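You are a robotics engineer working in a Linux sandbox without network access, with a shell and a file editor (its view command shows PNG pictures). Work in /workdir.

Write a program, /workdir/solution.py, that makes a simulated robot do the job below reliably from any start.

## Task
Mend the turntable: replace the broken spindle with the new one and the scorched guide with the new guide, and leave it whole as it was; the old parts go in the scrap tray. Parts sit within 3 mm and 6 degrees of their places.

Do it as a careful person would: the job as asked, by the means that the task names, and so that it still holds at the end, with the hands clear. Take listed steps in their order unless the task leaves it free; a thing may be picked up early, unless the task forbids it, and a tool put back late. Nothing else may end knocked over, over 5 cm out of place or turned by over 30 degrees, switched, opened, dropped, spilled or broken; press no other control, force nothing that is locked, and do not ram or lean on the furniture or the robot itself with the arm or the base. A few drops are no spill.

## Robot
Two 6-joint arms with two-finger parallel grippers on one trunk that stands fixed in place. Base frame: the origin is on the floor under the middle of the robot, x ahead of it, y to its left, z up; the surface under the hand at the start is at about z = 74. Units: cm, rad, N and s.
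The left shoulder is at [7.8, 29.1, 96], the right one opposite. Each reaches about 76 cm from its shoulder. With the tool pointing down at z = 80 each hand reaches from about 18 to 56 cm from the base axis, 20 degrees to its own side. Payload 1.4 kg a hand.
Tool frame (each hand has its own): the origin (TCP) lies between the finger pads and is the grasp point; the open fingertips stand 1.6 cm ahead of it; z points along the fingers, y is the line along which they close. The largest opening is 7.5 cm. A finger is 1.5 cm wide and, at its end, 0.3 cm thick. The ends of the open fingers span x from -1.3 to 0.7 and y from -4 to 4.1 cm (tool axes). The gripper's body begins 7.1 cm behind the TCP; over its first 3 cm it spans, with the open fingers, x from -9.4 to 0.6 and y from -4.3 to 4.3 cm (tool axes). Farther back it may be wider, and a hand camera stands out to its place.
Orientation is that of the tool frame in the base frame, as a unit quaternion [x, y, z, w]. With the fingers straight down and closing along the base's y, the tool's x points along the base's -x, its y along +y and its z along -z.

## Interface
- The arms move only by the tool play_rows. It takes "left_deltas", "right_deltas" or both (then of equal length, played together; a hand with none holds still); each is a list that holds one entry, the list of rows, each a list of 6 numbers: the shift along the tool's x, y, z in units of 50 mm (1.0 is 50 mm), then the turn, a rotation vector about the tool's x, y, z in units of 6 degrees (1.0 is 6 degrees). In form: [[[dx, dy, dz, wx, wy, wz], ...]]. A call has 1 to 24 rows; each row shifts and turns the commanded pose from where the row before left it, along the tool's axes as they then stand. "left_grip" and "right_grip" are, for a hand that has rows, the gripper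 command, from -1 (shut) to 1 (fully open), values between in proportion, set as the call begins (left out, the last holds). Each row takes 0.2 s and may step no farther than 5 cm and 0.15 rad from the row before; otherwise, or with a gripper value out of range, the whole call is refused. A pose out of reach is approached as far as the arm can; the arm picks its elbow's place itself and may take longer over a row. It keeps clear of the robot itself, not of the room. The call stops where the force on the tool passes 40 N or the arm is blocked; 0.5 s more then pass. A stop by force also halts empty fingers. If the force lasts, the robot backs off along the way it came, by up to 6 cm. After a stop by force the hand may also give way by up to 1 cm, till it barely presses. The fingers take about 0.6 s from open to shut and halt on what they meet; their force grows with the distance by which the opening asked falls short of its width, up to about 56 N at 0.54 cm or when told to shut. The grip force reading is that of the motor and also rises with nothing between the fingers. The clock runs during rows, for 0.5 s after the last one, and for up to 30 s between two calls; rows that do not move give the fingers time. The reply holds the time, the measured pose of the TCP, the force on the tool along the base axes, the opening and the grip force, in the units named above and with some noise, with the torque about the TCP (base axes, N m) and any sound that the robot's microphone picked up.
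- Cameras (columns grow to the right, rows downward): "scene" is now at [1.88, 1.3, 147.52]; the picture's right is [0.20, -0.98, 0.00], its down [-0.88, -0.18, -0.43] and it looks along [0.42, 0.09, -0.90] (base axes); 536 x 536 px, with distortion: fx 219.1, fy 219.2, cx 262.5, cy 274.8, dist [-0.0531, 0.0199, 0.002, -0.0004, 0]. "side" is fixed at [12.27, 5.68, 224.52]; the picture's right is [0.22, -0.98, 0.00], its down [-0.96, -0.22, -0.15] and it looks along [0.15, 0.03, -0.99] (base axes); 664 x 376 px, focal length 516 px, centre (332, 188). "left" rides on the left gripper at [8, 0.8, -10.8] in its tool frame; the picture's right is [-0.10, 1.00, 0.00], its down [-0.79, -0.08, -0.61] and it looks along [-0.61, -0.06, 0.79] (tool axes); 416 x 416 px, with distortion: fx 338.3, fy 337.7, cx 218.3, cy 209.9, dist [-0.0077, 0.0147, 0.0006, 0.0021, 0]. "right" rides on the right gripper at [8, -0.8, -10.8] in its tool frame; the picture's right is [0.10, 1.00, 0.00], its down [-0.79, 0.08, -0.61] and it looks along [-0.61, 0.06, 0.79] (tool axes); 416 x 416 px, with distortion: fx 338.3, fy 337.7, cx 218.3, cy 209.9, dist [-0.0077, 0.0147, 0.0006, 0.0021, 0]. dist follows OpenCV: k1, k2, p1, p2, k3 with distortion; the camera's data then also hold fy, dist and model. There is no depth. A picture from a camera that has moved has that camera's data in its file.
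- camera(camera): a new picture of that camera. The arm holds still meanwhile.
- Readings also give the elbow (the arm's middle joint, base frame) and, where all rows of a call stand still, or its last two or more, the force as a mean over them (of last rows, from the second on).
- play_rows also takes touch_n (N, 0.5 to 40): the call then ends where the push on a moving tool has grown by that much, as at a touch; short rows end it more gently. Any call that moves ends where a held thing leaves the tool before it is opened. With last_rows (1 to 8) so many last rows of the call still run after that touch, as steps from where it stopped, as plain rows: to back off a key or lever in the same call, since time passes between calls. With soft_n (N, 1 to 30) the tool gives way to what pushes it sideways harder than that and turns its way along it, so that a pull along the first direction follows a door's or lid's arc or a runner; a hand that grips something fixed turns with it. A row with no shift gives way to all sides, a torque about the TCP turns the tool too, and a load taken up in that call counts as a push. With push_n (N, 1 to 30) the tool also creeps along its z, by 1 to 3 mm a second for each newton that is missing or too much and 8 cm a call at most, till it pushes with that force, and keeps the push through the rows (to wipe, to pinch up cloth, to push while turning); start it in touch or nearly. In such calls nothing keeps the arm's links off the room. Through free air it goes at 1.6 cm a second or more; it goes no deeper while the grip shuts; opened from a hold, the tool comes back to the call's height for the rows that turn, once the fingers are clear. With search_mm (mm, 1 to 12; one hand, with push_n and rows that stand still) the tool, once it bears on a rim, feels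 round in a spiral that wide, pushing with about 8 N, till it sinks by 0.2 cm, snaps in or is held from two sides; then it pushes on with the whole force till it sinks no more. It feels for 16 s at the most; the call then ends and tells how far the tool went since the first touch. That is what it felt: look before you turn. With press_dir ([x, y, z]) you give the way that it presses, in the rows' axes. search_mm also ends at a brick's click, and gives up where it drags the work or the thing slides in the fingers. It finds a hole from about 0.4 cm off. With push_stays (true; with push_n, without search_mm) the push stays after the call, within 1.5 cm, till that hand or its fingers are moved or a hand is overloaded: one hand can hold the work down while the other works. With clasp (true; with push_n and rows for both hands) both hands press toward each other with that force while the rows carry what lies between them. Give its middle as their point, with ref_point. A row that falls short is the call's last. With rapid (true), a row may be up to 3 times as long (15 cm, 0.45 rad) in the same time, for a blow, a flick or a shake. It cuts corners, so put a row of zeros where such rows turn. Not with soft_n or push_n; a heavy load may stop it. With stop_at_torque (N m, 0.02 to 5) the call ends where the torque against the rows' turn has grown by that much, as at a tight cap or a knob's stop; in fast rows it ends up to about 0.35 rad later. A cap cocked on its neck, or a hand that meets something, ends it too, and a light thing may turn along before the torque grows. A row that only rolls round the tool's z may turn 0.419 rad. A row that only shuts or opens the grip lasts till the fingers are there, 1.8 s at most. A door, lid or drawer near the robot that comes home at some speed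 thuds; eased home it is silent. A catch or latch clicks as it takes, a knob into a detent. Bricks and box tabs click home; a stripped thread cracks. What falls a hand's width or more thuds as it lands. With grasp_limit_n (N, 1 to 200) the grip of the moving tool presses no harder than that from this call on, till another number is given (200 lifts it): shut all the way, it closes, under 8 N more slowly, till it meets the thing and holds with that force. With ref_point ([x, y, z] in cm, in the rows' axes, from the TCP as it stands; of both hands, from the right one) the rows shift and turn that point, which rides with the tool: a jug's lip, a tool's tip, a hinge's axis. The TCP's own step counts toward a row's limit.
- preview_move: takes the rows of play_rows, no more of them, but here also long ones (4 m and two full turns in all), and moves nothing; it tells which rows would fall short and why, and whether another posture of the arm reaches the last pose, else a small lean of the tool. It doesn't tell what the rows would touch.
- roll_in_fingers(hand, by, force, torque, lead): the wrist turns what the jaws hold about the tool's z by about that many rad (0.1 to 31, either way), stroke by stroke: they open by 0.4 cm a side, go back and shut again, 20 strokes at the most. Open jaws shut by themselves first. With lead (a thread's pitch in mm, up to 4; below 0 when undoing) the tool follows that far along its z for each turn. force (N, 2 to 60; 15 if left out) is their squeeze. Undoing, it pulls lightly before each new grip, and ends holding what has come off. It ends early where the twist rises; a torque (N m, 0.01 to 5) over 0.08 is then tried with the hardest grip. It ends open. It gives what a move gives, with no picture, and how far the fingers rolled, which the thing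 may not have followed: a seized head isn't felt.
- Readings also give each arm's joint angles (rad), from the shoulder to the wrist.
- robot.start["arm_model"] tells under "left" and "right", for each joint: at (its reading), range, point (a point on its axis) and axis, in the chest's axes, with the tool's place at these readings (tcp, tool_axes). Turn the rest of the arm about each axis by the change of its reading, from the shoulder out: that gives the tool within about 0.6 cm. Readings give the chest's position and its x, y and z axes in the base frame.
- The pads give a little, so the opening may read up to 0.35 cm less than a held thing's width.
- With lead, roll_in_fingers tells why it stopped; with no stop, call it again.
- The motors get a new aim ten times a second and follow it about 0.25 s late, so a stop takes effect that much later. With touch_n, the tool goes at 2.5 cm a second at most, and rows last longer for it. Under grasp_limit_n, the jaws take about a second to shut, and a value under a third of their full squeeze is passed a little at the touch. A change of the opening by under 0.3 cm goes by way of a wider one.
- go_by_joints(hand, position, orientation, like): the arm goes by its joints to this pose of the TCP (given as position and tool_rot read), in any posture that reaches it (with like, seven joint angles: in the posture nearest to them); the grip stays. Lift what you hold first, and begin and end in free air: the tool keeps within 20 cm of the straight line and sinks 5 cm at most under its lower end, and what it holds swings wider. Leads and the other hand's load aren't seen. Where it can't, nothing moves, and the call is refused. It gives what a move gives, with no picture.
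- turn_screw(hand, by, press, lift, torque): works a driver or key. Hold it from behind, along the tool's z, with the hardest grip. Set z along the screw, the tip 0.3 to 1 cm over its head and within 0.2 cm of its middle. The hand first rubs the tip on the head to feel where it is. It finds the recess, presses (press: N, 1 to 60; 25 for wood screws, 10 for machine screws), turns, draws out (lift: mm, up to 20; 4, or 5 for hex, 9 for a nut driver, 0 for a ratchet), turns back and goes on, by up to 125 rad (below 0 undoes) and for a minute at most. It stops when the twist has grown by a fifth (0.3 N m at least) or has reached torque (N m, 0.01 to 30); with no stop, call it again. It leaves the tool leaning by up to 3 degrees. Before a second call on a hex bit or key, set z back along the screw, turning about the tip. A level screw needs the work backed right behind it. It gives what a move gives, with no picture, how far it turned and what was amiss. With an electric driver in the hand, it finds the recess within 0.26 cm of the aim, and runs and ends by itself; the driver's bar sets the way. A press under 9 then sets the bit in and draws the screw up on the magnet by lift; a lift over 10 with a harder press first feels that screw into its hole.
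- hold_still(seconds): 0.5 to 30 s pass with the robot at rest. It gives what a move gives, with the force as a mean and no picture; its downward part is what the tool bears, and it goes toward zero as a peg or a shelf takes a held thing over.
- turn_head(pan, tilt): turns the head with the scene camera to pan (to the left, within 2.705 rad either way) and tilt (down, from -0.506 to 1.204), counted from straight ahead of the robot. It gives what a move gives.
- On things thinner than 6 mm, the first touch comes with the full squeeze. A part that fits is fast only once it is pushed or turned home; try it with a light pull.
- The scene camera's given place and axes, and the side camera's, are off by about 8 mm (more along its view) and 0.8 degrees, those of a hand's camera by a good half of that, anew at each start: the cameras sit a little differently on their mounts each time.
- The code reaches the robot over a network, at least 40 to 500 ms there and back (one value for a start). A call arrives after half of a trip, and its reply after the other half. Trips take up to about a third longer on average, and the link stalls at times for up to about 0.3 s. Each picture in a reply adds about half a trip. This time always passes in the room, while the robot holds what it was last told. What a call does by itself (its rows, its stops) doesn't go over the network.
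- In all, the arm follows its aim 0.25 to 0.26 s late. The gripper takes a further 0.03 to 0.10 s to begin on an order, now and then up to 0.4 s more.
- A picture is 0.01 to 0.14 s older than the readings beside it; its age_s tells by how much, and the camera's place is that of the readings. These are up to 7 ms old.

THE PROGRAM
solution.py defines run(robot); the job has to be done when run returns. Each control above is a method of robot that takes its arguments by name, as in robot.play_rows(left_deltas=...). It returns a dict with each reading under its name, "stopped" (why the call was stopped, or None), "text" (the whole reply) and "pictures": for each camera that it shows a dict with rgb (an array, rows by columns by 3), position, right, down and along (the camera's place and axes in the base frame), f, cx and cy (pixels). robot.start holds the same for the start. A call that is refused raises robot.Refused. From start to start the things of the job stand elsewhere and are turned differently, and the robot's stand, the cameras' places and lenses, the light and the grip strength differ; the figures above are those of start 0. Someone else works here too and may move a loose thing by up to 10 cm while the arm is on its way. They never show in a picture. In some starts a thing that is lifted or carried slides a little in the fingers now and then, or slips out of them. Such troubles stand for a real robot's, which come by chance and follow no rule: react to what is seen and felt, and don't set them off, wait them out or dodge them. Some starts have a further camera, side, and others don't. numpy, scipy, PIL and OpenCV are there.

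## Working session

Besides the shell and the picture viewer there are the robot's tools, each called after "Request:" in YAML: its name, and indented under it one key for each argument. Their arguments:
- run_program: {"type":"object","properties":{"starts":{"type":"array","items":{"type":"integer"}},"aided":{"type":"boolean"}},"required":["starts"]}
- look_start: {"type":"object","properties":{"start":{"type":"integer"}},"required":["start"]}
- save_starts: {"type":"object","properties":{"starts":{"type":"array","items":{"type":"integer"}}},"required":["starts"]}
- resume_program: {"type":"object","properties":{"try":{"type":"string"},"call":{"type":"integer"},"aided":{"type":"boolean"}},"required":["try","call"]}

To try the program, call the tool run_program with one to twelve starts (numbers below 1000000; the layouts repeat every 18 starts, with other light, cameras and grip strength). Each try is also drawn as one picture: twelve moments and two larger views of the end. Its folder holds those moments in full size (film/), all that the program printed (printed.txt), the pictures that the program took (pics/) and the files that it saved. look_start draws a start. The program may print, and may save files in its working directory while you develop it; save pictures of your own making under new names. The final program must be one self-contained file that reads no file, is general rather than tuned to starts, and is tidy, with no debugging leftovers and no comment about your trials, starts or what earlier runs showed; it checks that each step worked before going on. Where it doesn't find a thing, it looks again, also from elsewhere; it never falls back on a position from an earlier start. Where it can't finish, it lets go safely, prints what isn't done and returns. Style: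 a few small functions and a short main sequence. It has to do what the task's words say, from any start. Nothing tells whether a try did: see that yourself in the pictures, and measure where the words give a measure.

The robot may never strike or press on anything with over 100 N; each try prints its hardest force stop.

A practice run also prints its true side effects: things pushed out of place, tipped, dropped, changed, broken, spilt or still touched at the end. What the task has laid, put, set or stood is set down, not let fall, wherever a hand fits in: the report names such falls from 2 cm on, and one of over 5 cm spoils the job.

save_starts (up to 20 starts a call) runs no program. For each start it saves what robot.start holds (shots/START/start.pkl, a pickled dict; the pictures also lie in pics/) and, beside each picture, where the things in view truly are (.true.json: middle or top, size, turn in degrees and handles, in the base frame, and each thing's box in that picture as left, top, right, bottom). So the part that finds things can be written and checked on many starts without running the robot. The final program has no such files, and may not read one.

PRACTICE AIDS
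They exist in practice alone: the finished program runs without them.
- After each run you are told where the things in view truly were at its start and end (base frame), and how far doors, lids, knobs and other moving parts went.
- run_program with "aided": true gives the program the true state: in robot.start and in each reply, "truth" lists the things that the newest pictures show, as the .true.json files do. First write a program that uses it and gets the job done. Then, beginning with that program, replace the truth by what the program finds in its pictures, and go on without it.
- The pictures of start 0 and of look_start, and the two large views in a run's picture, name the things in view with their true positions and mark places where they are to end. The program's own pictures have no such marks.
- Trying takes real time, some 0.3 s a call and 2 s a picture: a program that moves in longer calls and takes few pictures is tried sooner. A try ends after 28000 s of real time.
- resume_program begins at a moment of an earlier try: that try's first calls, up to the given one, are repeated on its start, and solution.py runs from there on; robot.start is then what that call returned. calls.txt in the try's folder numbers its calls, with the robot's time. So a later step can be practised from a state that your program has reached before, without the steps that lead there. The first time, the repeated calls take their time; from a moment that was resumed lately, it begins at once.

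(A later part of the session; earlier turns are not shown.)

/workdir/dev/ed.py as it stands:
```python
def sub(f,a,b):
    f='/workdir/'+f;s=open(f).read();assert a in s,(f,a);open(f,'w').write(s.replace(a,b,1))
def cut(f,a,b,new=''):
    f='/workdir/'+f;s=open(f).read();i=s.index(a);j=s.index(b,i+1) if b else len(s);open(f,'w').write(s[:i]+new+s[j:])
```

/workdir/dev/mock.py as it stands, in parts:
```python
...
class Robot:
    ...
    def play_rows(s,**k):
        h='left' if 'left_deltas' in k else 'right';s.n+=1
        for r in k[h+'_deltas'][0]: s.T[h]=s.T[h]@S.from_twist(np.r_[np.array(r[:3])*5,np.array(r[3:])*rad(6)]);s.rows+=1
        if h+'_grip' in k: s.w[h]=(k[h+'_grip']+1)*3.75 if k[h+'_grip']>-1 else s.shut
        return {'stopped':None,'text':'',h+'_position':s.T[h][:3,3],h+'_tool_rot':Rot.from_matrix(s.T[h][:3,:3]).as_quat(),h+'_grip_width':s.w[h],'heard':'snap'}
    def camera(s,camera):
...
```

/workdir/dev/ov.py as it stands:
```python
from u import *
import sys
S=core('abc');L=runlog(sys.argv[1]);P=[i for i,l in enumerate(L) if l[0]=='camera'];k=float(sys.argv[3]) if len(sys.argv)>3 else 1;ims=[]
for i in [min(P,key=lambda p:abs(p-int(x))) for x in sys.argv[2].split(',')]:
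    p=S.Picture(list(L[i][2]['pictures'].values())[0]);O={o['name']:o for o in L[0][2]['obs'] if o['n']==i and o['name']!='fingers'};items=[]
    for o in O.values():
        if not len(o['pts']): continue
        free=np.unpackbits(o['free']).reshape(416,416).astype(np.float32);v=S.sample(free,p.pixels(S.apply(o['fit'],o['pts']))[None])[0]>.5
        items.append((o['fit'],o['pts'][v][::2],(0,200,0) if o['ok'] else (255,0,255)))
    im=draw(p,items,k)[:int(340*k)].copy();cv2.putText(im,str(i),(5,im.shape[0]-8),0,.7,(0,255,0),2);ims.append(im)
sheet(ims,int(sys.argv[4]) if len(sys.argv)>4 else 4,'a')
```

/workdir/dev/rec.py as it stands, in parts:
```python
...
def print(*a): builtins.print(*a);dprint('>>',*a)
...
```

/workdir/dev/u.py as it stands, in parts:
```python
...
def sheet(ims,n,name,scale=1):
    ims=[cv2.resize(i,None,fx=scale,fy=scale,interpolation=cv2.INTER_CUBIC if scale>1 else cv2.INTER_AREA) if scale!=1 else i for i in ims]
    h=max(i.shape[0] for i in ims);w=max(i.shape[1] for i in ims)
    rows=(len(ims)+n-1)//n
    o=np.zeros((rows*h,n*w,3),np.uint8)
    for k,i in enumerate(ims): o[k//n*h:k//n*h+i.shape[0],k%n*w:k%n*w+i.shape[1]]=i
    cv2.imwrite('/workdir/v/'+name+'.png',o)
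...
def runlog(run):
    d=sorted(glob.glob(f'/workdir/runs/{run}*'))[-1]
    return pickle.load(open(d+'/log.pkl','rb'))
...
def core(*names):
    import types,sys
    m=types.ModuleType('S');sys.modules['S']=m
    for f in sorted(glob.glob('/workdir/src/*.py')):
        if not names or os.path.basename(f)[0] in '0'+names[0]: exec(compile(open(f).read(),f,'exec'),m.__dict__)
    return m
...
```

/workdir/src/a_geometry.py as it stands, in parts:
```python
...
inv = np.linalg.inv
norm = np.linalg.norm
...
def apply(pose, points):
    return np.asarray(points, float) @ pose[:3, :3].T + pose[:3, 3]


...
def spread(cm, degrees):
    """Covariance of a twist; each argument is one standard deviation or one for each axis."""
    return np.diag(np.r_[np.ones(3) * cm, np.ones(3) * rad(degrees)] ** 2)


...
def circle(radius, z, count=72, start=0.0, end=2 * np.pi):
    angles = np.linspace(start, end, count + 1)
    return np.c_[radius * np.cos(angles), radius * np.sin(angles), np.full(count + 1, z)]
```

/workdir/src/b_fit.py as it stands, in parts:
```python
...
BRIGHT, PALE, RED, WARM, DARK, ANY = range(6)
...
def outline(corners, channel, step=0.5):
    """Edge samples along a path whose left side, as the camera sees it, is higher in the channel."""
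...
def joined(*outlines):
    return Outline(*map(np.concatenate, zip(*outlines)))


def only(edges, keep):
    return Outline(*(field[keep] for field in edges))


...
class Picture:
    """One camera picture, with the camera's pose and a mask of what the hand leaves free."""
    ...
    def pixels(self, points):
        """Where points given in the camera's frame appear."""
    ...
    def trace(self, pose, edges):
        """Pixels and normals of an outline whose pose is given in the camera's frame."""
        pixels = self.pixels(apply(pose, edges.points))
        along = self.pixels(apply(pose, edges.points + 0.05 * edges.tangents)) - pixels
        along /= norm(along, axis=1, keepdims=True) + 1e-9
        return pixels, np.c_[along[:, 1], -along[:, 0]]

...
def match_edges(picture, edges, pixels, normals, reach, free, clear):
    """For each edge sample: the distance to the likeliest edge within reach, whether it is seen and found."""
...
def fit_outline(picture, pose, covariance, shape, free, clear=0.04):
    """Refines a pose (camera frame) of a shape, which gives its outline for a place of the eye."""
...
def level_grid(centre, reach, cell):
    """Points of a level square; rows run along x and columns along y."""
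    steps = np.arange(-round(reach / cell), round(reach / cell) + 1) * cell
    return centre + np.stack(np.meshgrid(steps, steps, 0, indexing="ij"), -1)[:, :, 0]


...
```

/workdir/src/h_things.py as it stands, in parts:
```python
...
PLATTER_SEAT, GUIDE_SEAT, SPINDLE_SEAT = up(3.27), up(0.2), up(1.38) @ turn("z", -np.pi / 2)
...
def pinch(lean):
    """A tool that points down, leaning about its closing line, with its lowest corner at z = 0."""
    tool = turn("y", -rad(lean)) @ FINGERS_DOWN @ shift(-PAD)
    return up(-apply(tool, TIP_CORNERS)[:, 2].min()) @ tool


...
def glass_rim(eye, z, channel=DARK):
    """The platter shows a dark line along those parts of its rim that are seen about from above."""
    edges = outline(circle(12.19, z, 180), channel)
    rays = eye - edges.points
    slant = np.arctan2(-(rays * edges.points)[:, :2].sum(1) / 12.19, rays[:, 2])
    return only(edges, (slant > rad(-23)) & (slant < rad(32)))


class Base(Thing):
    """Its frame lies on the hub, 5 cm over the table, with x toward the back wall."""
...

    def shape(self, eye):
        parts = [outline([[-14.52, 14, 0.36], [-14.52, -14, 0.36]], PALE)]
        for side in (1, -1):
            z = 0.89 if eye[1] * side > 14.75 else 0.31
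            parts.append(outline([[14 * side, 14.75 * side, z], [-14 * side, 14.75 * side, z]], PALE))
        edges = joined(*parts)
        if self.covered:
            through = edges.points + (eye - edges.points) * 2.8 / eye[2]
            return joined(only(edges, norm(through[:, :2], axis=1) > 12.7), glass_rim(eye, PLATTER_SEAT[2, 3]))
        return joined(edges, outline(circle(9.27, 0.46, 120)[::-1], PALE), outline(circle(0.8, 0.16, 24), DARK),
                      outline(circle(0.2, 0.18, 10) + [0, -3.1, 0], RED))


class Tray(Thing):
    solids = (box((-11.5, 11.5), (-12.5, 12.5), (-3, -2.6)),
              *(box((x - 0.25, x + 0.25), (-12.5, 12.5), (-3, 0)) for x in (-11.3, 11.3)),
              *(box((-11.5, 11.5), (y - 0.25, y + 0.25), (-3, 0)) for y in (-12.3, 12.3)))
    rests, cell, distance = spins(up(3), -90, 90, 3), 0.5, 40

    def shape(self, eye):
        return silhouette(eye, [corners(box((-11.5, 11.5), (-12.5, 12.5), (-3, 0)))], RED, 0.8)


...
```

```bash
cd /workdir/dev; sed -i "s/'heard':'snap'}/'heard':'snap',h+'_joint angles':[0]*7}/" mock.py; cat > t.py <<'E'
from rp import *
L=runlog('035_start8')
for i in range(177,187):
    n,k,o=L[i]
    if 'left_deltas' in k or n[0]=='g': print(i,n,len(k.get('left_deltas',[[]])[0]),o['left_position'],o['left_joint angles'],o['left_contact_force'],o['left_grip_width'],o['text'].split('chest axes')[1][70:400])
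E
python t.py; grep "pic" ../runs/035_start5/dbg.txt | grep "block\|new spin" | cut -c1-170
```

```text
177 play_rows 9 [28.58, 54.0, 80.94] [-1.042, 0.44, 0.0, 2.07, 0.454, 1.115, 0.012] [0.2, 0.4, -5.6] 0.4 
181 play_rows 24 [41.3, 27.49, 84.44] [-0.059, 0.248, 0.0, 2.15, 0.354, 1.44, 0.597] [-4.5, 21.4, -0.5] 0.49 
182 play_rows 15 [41.02, 27.32, 84.3] [-0.051, 0.248, 0.0, 2.152, 0.363, 1.454, 0.616] [-5.3, 21.8, 0.3] 0.51 
183 play_rows 2 [40.94, 27.24, 84.27] [-0.051, 0.248, 0.0, 2.152, 0.367, 1.454, 0.621] [-6.1, 21.7, 0.4] 0.53 
184 go_by_joints 0 [40.96, 27.83, 84.47] [-0.066, 0.241, 0.0, 2.154, 0.37, 1.456, 0.623] [-2.7, 6.9, -1.5] 0.46 
185 play_rows 24 [29.51, 53.6, 81.73] [-1.037, 0.431, 0.0, 2.065, 0.459, 1.054, 0.009] [-1.1, -5.5, -2.6] 0.43 
186 play_rows 1 [29.52, 53.6, 81.75] [-1.037, 0.431, 0.0, 2.065, 0.459, 1.056, 0.01] [-0.6, -1.8, -4.3] 0.43 
   pic 16 r drilled block OK 0.99/71 chi 0 [ 21.24 -27.23  75.6 ] yaw -0.0 tilt 0.0  TRUE [21.5, -27.0, 74.8] -90.0 0
   pic 81 r new spindle OK 0.86/84 chi 1 [ 21.4  -33.6   74.01] yaw 89.1 tilt 179.5  TRUE [21.3, -32.5, 75.4] 146.0 0
   pic 83 r new spindle OK 0.66/65 chi 15 [ 21.39 -33.29  74.25] yaw 143.4 tilt 179.3  TRUE [21.3, -32.5, 75.4] 146.0 0
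```

```bash
cd /workdir/dev; cat > t.py <<'E'
from u import *
S=core()
for lean in (-12,-6,0,6,12,18,24):
    P=S.apply(S.pinch(lean),[[.69,0,-4.7],[.69,0,1.39],[-.39,0,1.39],[-3.06,0,-1.54]])
    f=lambda a,b:a[0]+(b[0]-a[0])*(1.45-a[2])/(b[2]-a[2])
    print(lean,round(f(P[0],P[1]),2),round(f(P[2],P[3]),2),round((f(P[0],P[1])+f(P[2],P[3]))/2,2),P[1:3,0])
E
python t.py; for s in 3 4 5 8; do sed -n '/set_platter_aside/,/find_old/p' ../runs/035_start$s/dbg.txt | grep "glass\|w 0\." | cut -c1-150; done
```

```text
-12 -0.58 2.24 0.83 [-0.839  0.217]
-6 -0.63 1.94 0.65 [-0.769  0.305]
0 -0.69 1.71 0.51 [-0.69  0.39]
6 -0.76 1.45 0.35 [-0.604  0.47 ]
12 -0.82 1.26 0.22 [-0.511  0.546]
18 -0.88 1.12 0.12 [-0.412  0.615]
24 -0.95 1.01 0.03 [-0.309  0.678]
   pic 30 r glass platter OK 1.00/87 chi 2 [42.6   3.16 82.28] yaw -0.3 tilt 0.2 rel [0.15 0.12 3.2 ] TRUE [43.0, 3.0, 81.1] -90.0 0
#43 t115 l to [33.9 -5.4 84.7] err [0.31 0.23 0.16] [ 0.3 -0.5  0.4] trim 5 Fz -4.5 w 0.69   
#44 t118 l to [33.9 -5.4 86.4] err [ 0.09  0.14 -0.09] [0.3 0.  0.2] trim 4 Fz -5.8 w 0.69   
   pic 47 r glass platter OK 0.89/25 chi 6 [42.6   3.32 87.88] yaw 0.1 tilt 7.0 rel [0.17 0.32 8.8 ] TRUE [43.2, 3.3, 86.6] -89.0 7
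#50 t143 l to [34.2 50.5 80.4] err [0.6  0.06 0.41] [ 0.6 -0.9 -0.7] trim 3 Fz -5.0 w 0.69   
#51 t147 l to [34.6 50.7 77.1] err [0.42 0.07 0.13] [ 0.2 -0.8  0.1] trim 9 Fz -5.4 w 0.69   
#52 t151 l to [34.4 50.4 76. ] err [0.02 0.02 0.01] [ 0. -0.  0.] trim 9 Fz -1.3 w 0.68 1.0  
#53 t153 l to [34.5 50.4 76. ] err [-0.01 -0.05 -0.05] [-0.4 -0.1  0.4] trim 5 Fz 3.2 w 0.66 0  
   pic 59 l glass platter OK 1.00/82 chi 1 [43.07 59.35 76.02] yaw 0.1 tilt 0.8  TRUE [43.3, 59.4, 75.2] -88.0 0
   pic 28 r glass platter OK 1.00/61 chi 3 [47.73 -7.19 82.27] yaw -0.2 tilt 0.1 rel [0.09 0.15 3.19] TRUE [48.0, -7.0, 81.1] -90.0 0
#39 t87 l to [39.1  1.3 84.8] err [ 0.39 -0.25  0.35] [-0.8 -0.8  0.3] trim 11 Fz -6.1 w 0.58   
#40 t89 l to [39.1  1.3 86.5] err [-0.34  0.36 -0.22] [ 1.   1.  -0.1] trim 6 Fz -5.6 w 0.58   
   pic 42 r glass platter OK 0.90/72 chi 4 [47.22 -7.31 86.85] yaw -2.1 tilt 2.9 rel [-0.41  0.    7.77] TRUE [47.6, -7.1, 85.7] -91.0 4
#44 t105 l to [34.  53.6 80.5] err [ 0.58 -0.17  0.74] [-1.1 -2.1 -0.2] trim 27 Fz -3.5 w 0.58   
#45 t108 l to [34.4 54.1 77.5] err [0.31 0.03 0.41] [-0.2 -0.9  0. ] trim 32 Fz -3.9 w 0.4   
#46 t112 l to [34.  53.3 76. ] err [ 0.39 -0.18  0.44] [-1.  -1.3  0.4] trim 32 Fz -0.6 w 0.4 1.0  
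#47 t113 l to [34.4 53.1 76.4] err [-0.22 -0.01 -0.12] [0.  0.7 0.3] trim 4 Fz 0.4 w 0.36 0  
   pic 52 l glass platter OK 0.97/71 chi 1 [44.52 46.22 76.68] yaw 10.4 tilt 4.9  TRUE [44.9, 46.1, 75.9] -81.0 4
   pic 29 r glass platter OK 1.00/98 chi 2 [32.76 -2.43 82.28] yaw -0.4 tilt 0.0 rel [ 0.01 -0.57  3.24] TRUE [33.0, -2.0, 81.1] -90.0 0
#40 t89 l to [32.6  9.7 84.7] err [ 0.22 -0.16 -0.01] [-0.4 -1.  -0.7] trim 13 Fz -6.2 w 0.68   
#41 t93 l to [32.6  9.7 86.4] err [-0.16  0.15 -0.09] [0.  1.3 0.5] trim 6 Fz -5.6 w 0.68   
   pic 43 r glass platter OK 0.98/59 chi 14 [33.31 -2.84 87.52] yaw 2.4 tilt 6.4 rel [ 0.57 -1.01  8.47] TRUE [33.6, -2.7, 86.5] -85.0 6
#46 t110 l to [28.4 59.9 80.6] err [-0.12  0.21  0.04] [-0.2  0.3  0.6] trim 5 Fz -5.2 w 0.68   
#47 t113 l to [28.7 60.5 77.8] err [-0.06  0.18  0.22] [ 0.3 -0.  -0. ] trim 3 Fz -5.1 w 0.68   
#48 t116 l to [28.3 59.8 76.2] err [-0.15 -0.18 -0.08] [-0.3  0.4 -0. ] trim 3 Fz -2.3 w 0.68 1.0  
#49 t118 l to [28.1 59.7 76.1] err [-0.35  0.37 -0.28] [ 1.2  1.4 -0.2] trim 4 Fz -1.0 w 0.65 0  
   pic 54 l glass platter OK 0.96/90 chi 4 [37.62 52.46 75.93] yaw 50.0 tilt 1.9  TRUE [38.1, 52.5, 75.2] -37.0 0
   pic 29 r glass platter OK 0.99/92 chi 2 [37.69 -7.18 82.28] yaw -0.8 tilt 0.2 rel [0.02 0.09 3.22] TRUE [38.0, -7.0, 81.1] -90.0 0
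#42 t99 l to [34.6  4.5 84.7] err [-0.05 -0.43  0.11] [-0.3 -0.3 -1. ] trim 4 Fz -5.9 w 0.58   
#43 t102 l to [34.6  4.5 86.4] err [-0.2   0.19 -0.23] [0.6 1.1 0.2] trim 8 Fz -5.4 w 0.58   
   pic 45 r glass platter OK 0.96/68 chi 4 [38.19 -7.16 86.5 ] yaw 1.7 tilt 1.9 rel [0.57 0.13 7.43] TRUE [38.5, -7.0, 85.3] -86.0 2
#48 t120 l to [28.2 54.6 80.4] err [0.12 0.2  0.01] [ 0.3 -0.5 -0.1] trim 6 Fz -4.3 w 0.46   
#49 t123 l to [28.5 55.3 77.5] err [-0.01 -0.09  0.08] [0.  0.  0.1] trim 6 Fz -4.9 w 0.46   
#50 t126 l to [28.1 54.3 76. ] err [-0.1  -0.2  -0.17] [-0.6  0.2  0. ] trim 6 Fz -2.7 w 0.46 1.0  
#51 t129 l to [28.  54.1 75.8] err [-0.05  0.11 -0.04] [ 0.5  0.  -0.6] trim 4 Fz 1.2 w 0.43 0  
   pic 56 l glass platter OK 1.00/93 chi 0 [38.13 47.33 76.04] yaw 40.2 tilt 1.3  TRUE [38.4, 47.2, 75.2] -48.0 0
```

```bash
cd /workdir/dev; grep "pic" ../runs/035_start5/dbg.txt | grep " base \|rel" | cut -c1-150; python ov.py 035_start5 5,8,10,12,19,22 1 3
```

```text
   pic 5 l base OK 1.00/125 chi 1 [32.54 -2.78 79.  ] yaw 1.3 tilt 0.0  
   pic 8 r base OK 0.99/190 chi 5 [32.92 -2.26 79.  ] yaw 0.2 tilt 0.0  
   pic 10 r base OK 0.98/157 chi 1 [32.86 -2.28 79.  ] yaw 0.1 tilt 0.0  
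   pic 12 r base OK 0.97/203 chi 3 [32.78 -2.28 79.  ] yaw -0.2 tilt 0.0  
   pic 19 l base OK 1.00/209 chi 4 [32.88 -2.32 79.02] yaw -0.2 tilt 0.0  
   pic 21 l base OK 0.93/152 chi 2 [32.81 -2.21 79.02] yaw -0.6 tilt 0.0  
   pic 23 l base OK 0.96/140 chi 2 [32.79 -2.16 79.02] yaw -0.4 tilt 0.0  
   pic 29 r base OK 0.88/100 chi 16 [32.69 -2.16 79.03] yaw -0.6 tilt 0.0  
   pic 29 r glass platter OK 1.00/98 chi 2 [32.76 -2.43 82.28] yaw -0.4 tilt 0.0 rel [ 0.01 -0.57  3.24] TRUE [33.0, -2.0, 81.1] -90.0 0
   pic 43 r base OK 0.95/52 chi 9 [32.78 -1.87 79.04] yaw -0.1 tilt 0.0  
   pic 43 r glass platter OK 0.98/59 chi 14 [33.31 -2.84 87.52] yaw 2.4 tilt 6.4 rel [ 0.57 -1.01  8.47] TRUE [33.6, -2.7, 86.5] -85.0 6
   pic 56 r base OK 0.88/135 chi 10 [32.7  -2.02 79.07] yaw -0.1 tilt 0.0  
   pic 56 r scorched guide OK 0.79/138 chi 0 [32.84 -2.15 79.55] yaw 81.3 tilt 0.3 rel [ 0.14 -0.15  0.49] TRUE [33.1, -2.1, 79.2] -38.0 0
   pic 61 r base OK 0.89/112 chi 3 [32.71 -1.98 79.07] yaw -0.2 tilt 0.0  
   pic 61 r broken spindle OK 0.90/61 chi 0 [32.79 -2.   80.41] yaw -90.4 tilt 0.0 rel [0.08 0.05 1.34] TRUE [33.3, -2.2, 79.0] -90.0 0
   pic 64 r broken spindle OK 0.78/56 chi 2 [32.8  -1.99 80.41] yaw -90.1 tilt 0.0 rel [0.09 0.06 1.34] TRUE [33.3, -2.2, 79.0] -90.0 0
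   pic 66 r broken spindle OK 0.80/56 chi 4 [32.8  -2.   80.41] yaw -90.2 tilt 0.0 rel [0.08 0.05 1.35] TRUE [33.3, -2.2, 79.0] -90.0 0
   pic 70 r broken spindle OK 0.98/44 chi 1 [32.7  -2.04 83.41] yaw -89.6 tilt 2.9 rel [-0.01  0.01  4.35] TRUE [33.5, -2.2, 81.7] -91.0 1
```

View /workdir/v/a.png

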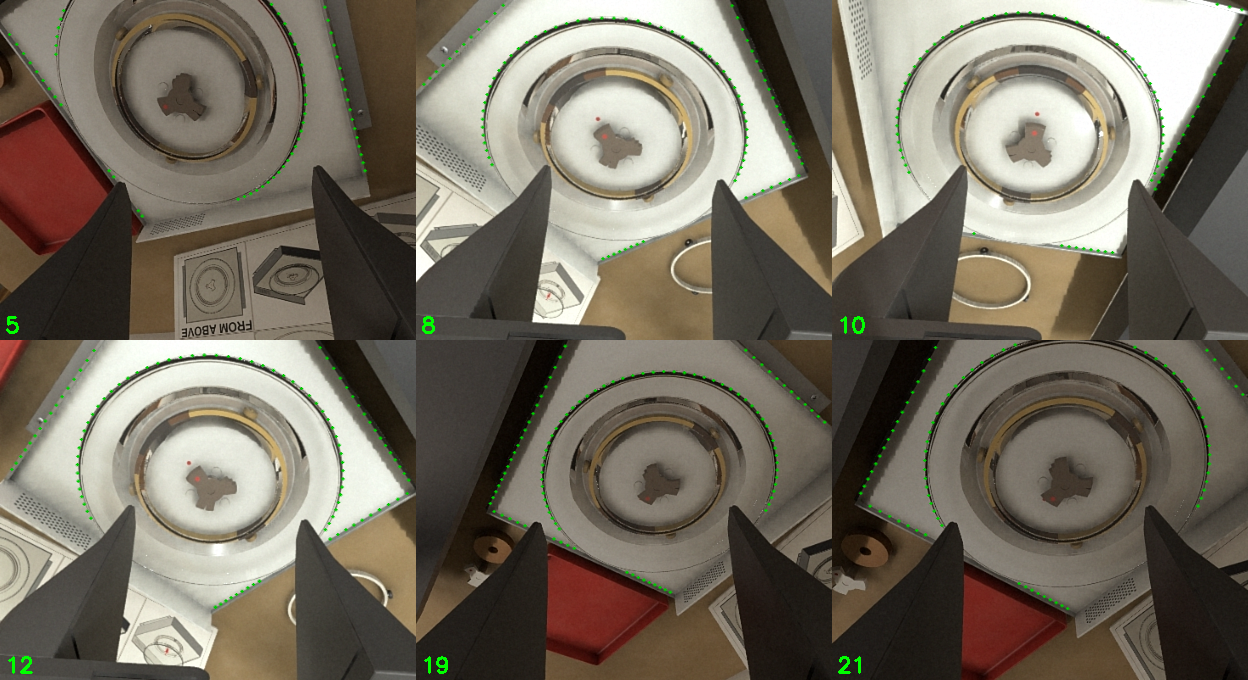

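```bash
cd /workdir/dev; python ov.py 035_start5 29,56 1.6 2
```

```text
(no output)
```

View /workdir/v/a.png

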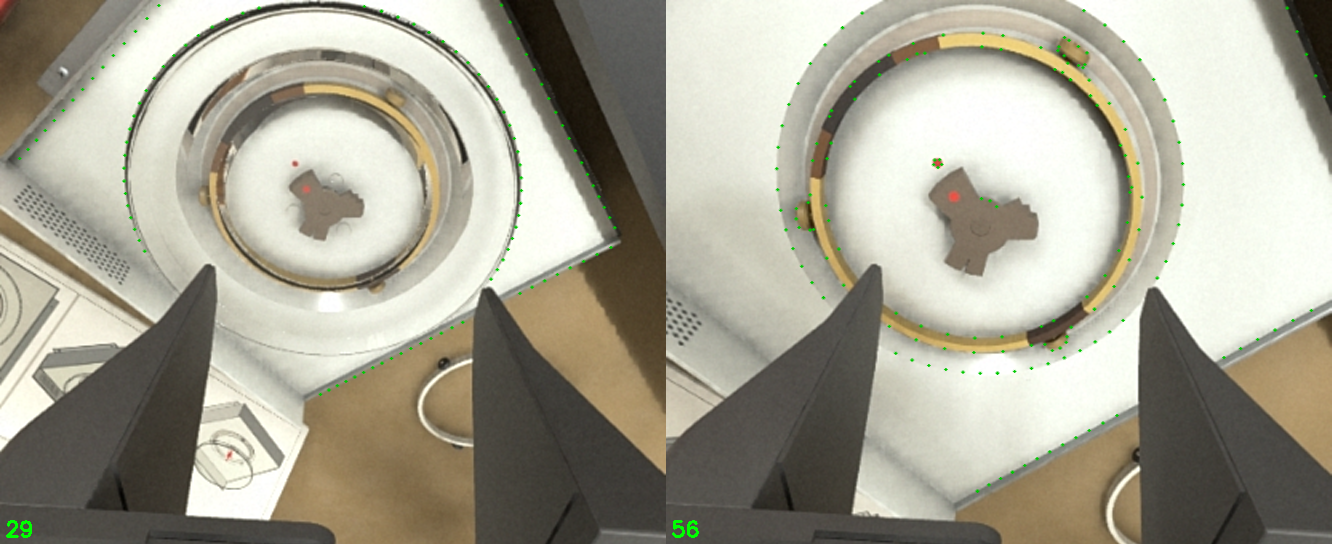

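```bash
cd /workdir/dev; cat > e.py <<'E'
from ed import *
# base outline
cut('src/h_things.py',"    def shape(self, eye):\n        parts = [outline([[-14.52","class Tray",'''    well = joined(outline(circle(9.27, 0.46, 120)[::-1], PALE), outline(circle(0.8, 0.16, 24), DARK),
                  outline(circle(0.2, 0.18, 10) + [0, -3.1, 0], RED))

    def shapes(self):
        return (self.shape if self.covered else lambda eye: self.well,)

    def shape(self, eye):
        """The front edge and the side rails, with the platter in its place."""
        parts = [outline([[-14.52, 14, 0.36], [-14.52, -14, 0.36]], PALE)]
        for side in (1, -1):
            for z in (0.89,) if eye[1] * side > 14.75 else (0.89, 0.31):
                parts.append(outline([[14 * side, 14.75 * side, z], [-14 * side, 14.75 * side, z]], PALE))
        edges = joined(*parts)
        through = edges.points + (eye - edges.points) * 2.8 / eye[2]
        return joined(only(edges, norm(through[:, :2], axis=1) > 12.7), glass_rim(eye, PLATTER_SEAT[2, 3]))


''')
E
python e.py; cat > t.py <<'E'
from rp import *
S.dprint=lambda *a:0
# residuals of the far rail's outer edge, with the pose from rim + other edges
R=[]
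for run in ('035_start3','035_start4','035_start5','035_start8'):
    L=runlog(run)
    for o in L[0][2]['obs']:
        if o['name']=='base' and o['n']<25 and o['ok']:
            p=S.Picture(list(L[o['n']][2]['pictures'].values())[0]);free=np.unpackbits(o['free']).reshape(416,416).astype(np.float32)
            f=S.fit_outline(p,o['fit'],S.spread(.3,.5),S.Base.shape.__get__(S.Base),free);P=f.pose;eye=inv(P)[:3,3];s=''
            for side in(1,-1):
                for z in (.89,) if eye[1]*side>14.75 else (.89,.31):
                    E=S.outline([[14 * side, 14.75 * side, z], [-14 * side, 14.75 * side, z]], S.PALE);px,n=p.trace(P,E);d,seen,fo=S.match_edges(p,E,px,n,2.5,free,.04)
                    if fo.sum()>5: s+=' | %d %.2f sl%.0f %.1f %d/%d'%(side,z,np.degrees(np.arctan2(14.75-eye[1]*side,eye[2])),np.median(d[fo]),fo.sum(),seen.sum())
            print(run[-1],o['n'],'%.2f'%f.share,(inv(o['fit'])@P)[:3,3].round(2),s)
E
python t.py | head -30
```

```text
3 5 0.81 [ 0.   -0.01 -0.01]  | 1 0.89 sl6 0.5 15/15 | 1 0.31 sl6 -0.5 15/17 | -1 0.89 sl39 -2.1 20/56 | -1 0.31 sl39 0.0 56/56
3 9 0.91 [0.   0.02 0.03]  | 1 0.89 sl45 -0.8 48/48 | 1 0.31 sl45 0.1 47/49 | -1 0.89 sl-7 -0.9 35/37
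3 11 0.92 [-0.    0.03 -0.02]  | 1 0.89 sl52 -0.5 45/48 | 1 0.31 sl52 0.1 42/48 | -1 0.89 sl-19 -0.6 25/26
3 13 0.62 [ 0.01  0.11 -0.17]  | 1 0.89 sl24 -1.1 44/47 | 1 0.31 sl24 0.8 32/47 | -1 0.89 sl34 -0.0 37/37
3 20 0.78 [-0.    0.01  0.01]  | 1 0.89 sl9 -0.3 12/12 | 1 0.31 sl9 -1.6 12/13 | -1 0.89 sl41 -2.2 13/48 | -1 0.31 sl41 -0.1 50/50
3 22 0.72 [ 0.02 -0.15 -0.01]  | 1 0.89 sl30 -0.1 38/38 | 1 0.31 sl30 -2.2 13/38 | -1 0.89 sl17 -0.5 39/39 | -1 0.31 sl17 -2.0 32/38
4 5 0.81 [ 0.01 -0.01  0.03]  | 1 0.89 sl-10 0.2 22/22 | -1 0.89 sl47 -1.4 29/30 | -1 0.31 sl47 0.5 31/31
4 8 0.80 [-0.    0.04 -0.06]  | 1 0.89 sl39 -1.4 40/40 | 1 0.31 sl39 0.2 41/41 | -1 0.89 sl11 0.3 42/42 | -1 0.31 sl11 -1.0 41/41
4 10 0.93 [ 0.    0.05 -0.01]  | 1 0.89 sl51 -0.8 43/45 | 1 0.31 sl51 0.0 35/45 | -1 0.89 sl-15 -0.3 35/35
4 12 0.64 [ 0.09  0.08 -0.29]  | 1 0.89 sl22 1.8 37/50 | 1 0.31 sl22 0.0 51/51 | -1 0.89 sl29 0.1 38/38
4 19 0.85 [0.   0.   0.02]  | -1 0.89 sl49 -1.7 38/43 | -1 0.31 sl49 0.0 33/43
4 21 0.82 [ 0.   -0.06  0.05]  | 1 0.89 sl9 0.2 44/45 | 1 0.31 sl9 -0.8 44/45 | -1 0.89 sl39 -2.1 42/50 | -1 0.31 sl39 0.0 51/52
4 23 0.89 [ 0.   -0.03  0.02]  | 1 0.89 sl-14 -0.5 28/28 | -1 0.89 sl51 -1.1 46/48 | -1 0.31 sl51 0.1 38/48
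5 5 0.83 [-0.    0.    0.01]  | 1 0.89 sl-2 -0.1 33/33 | -1 0.89 sl43 -2.0 31/42 | -1 0.31 sl43 -0.1 44/44
5 8 0.93 [-0.01 -0.01  0.05]  | 1 0.89 sl45 -1.0 46/47 | 1 0.31 sl45 -0.2 46/47 | -1 0.89 sl0 -0.3 23/23 | -1 0.31 sl0 -0.3 24/24
5 10 0.89 [-0.    0.01  0.01]  | 1 0.89 sl47 -1.2 39/40 | 1 0.31 sl47 0.3 32/40
5 12 0.92 [-0.01 -0.    0.06]  | 1 0.89 sl42 -1.5 45/45 | 1 0.31 sl42 -0.1 45/46 | -1 0.89 sl5 0.0 33/33 | -1 0.31 sl5 -0.6 32/33
5 19 0.91 [-0.01 -0.    0.04]  | 1 0.89 sl-2 -0.5 25/25 | -1 0.89 sl42 -1.4 48/48 | -1 0.31 sl42 0.1 49/49
5 21 0.78 [ 0.   -0.01 -0.02]  | 1 0.89 sl6 -0.4 11/11 | 1 0.31 sl6 -1.5 12/12 | -1 0.89 sl42 -2.0 41/47 | -1 0.31 sl42 0.1 47/47
5 23 0.85 [-0.   -0.01 -0.02]  | -1 0.89 sl46 -1.5 40/40 | -1 0.31 sl46 0.3 37/40
8 5 0.87 [-0.    0.01  0.  ]  | 1 0.89 sl-9 -0.4 33/34 | -1 0.89 sl47 -2.0 26/41 | -1 0.31 sl47 -0.0 33/42
8 8 0.89 [-0.    0.03 -0.02]  | 1 0.89 sl42 -1.4 41/42 | 1 0.31 sl42 0.1 43/43 | -1 0.89 sl6 0.1 34/35 | -1 0.31 sl6 -0.7 33/35
8 10 0.97 [-0.01  0.03 -0.02]  | 1 0.89 sl47 -1.0 40/40 | 1 0.31 sl47 0.3 34/41
8 12 0.60 [-0.09  0.13 -0.33]  | 1 0.89 sl21 2.1 14/45 | 1 0.31 sl21 0.1 45/45 | -1 0.89 sl31 0.1 38/38
8 19 0.84 [ 0.01 -0.01  0.01]  | -1 0.89 sl45 -1.7 45/50 | -1 0.31 sl45 0.1 47/50
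8 22 0.64 [0.02 0.   0.01]  | 1 0.89 sl21 -0.4 11/12 | -1 0.31 sl31 0.0 39/39
8 24 0.90 [0.   0.   0.04]  | -1 0.89 sl52 -1.4 48/51 | -1 0.31 sl52 0.2 46/51
```

```bash
cd /workdir/dev; cat > e.py <<'E'
from ed import *
sub('src/h_things.py','''            for z in (0.89,) if eye[1] * side > 14.75 else (0.89, 0.31):
                parts.append(outline([[14 * side, 14.75 * side, z], [-14 * side, 14.75 * side, z]], PALE))''','''            for y, z in [(14.75, 0.89)] if eye[1] * side > 14.75 else [(14.75, 0.31), (15.0, 0.89)]:
                parts.append(outline([[14 * side, y * side, z], [-14 * side, y * side, z]], PALE))''')
E
python e.py; cat > t.py <<'E'
from u import *
S=core('abc');ims=[]
for run,ids in (('035_start3',(30,47,59,190)),('035_start4',(28,42,52)),('035_start5',(29,43,54)),('035_start8',(29,45,56,168)),('030_start8',(234,))):
    L=runlog(run)
    for i in ids:
        o=[o for o in L[0][2]['obs'] if o['n']==i and o['name']=='glass platter'][-1];p=S.Picture(list(L[i][2]['pictures'].values())[0])
        g=S.level_grid(np.array([0,0,-2.]),4.5,.035)[::-1,::-1];im=cv2.remap(p.rgb[...,::-1].copy(),p.pixels(S.apply(o['fit'],g)).astype(np.float32),None,cv2.INTER_CUBIC)
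        m=np.median(im,(0,1));im=(150+(im/m-1)*330).clip(0,255).astype(np.uint8);cv2.putText(im,'%s/%d'%(run[-1],i),(3,16),0,.5,(0,255,0),1);ims.append(im)
sheet(ims,5,'a')
E
python t.py
```

```text
(no output)
```

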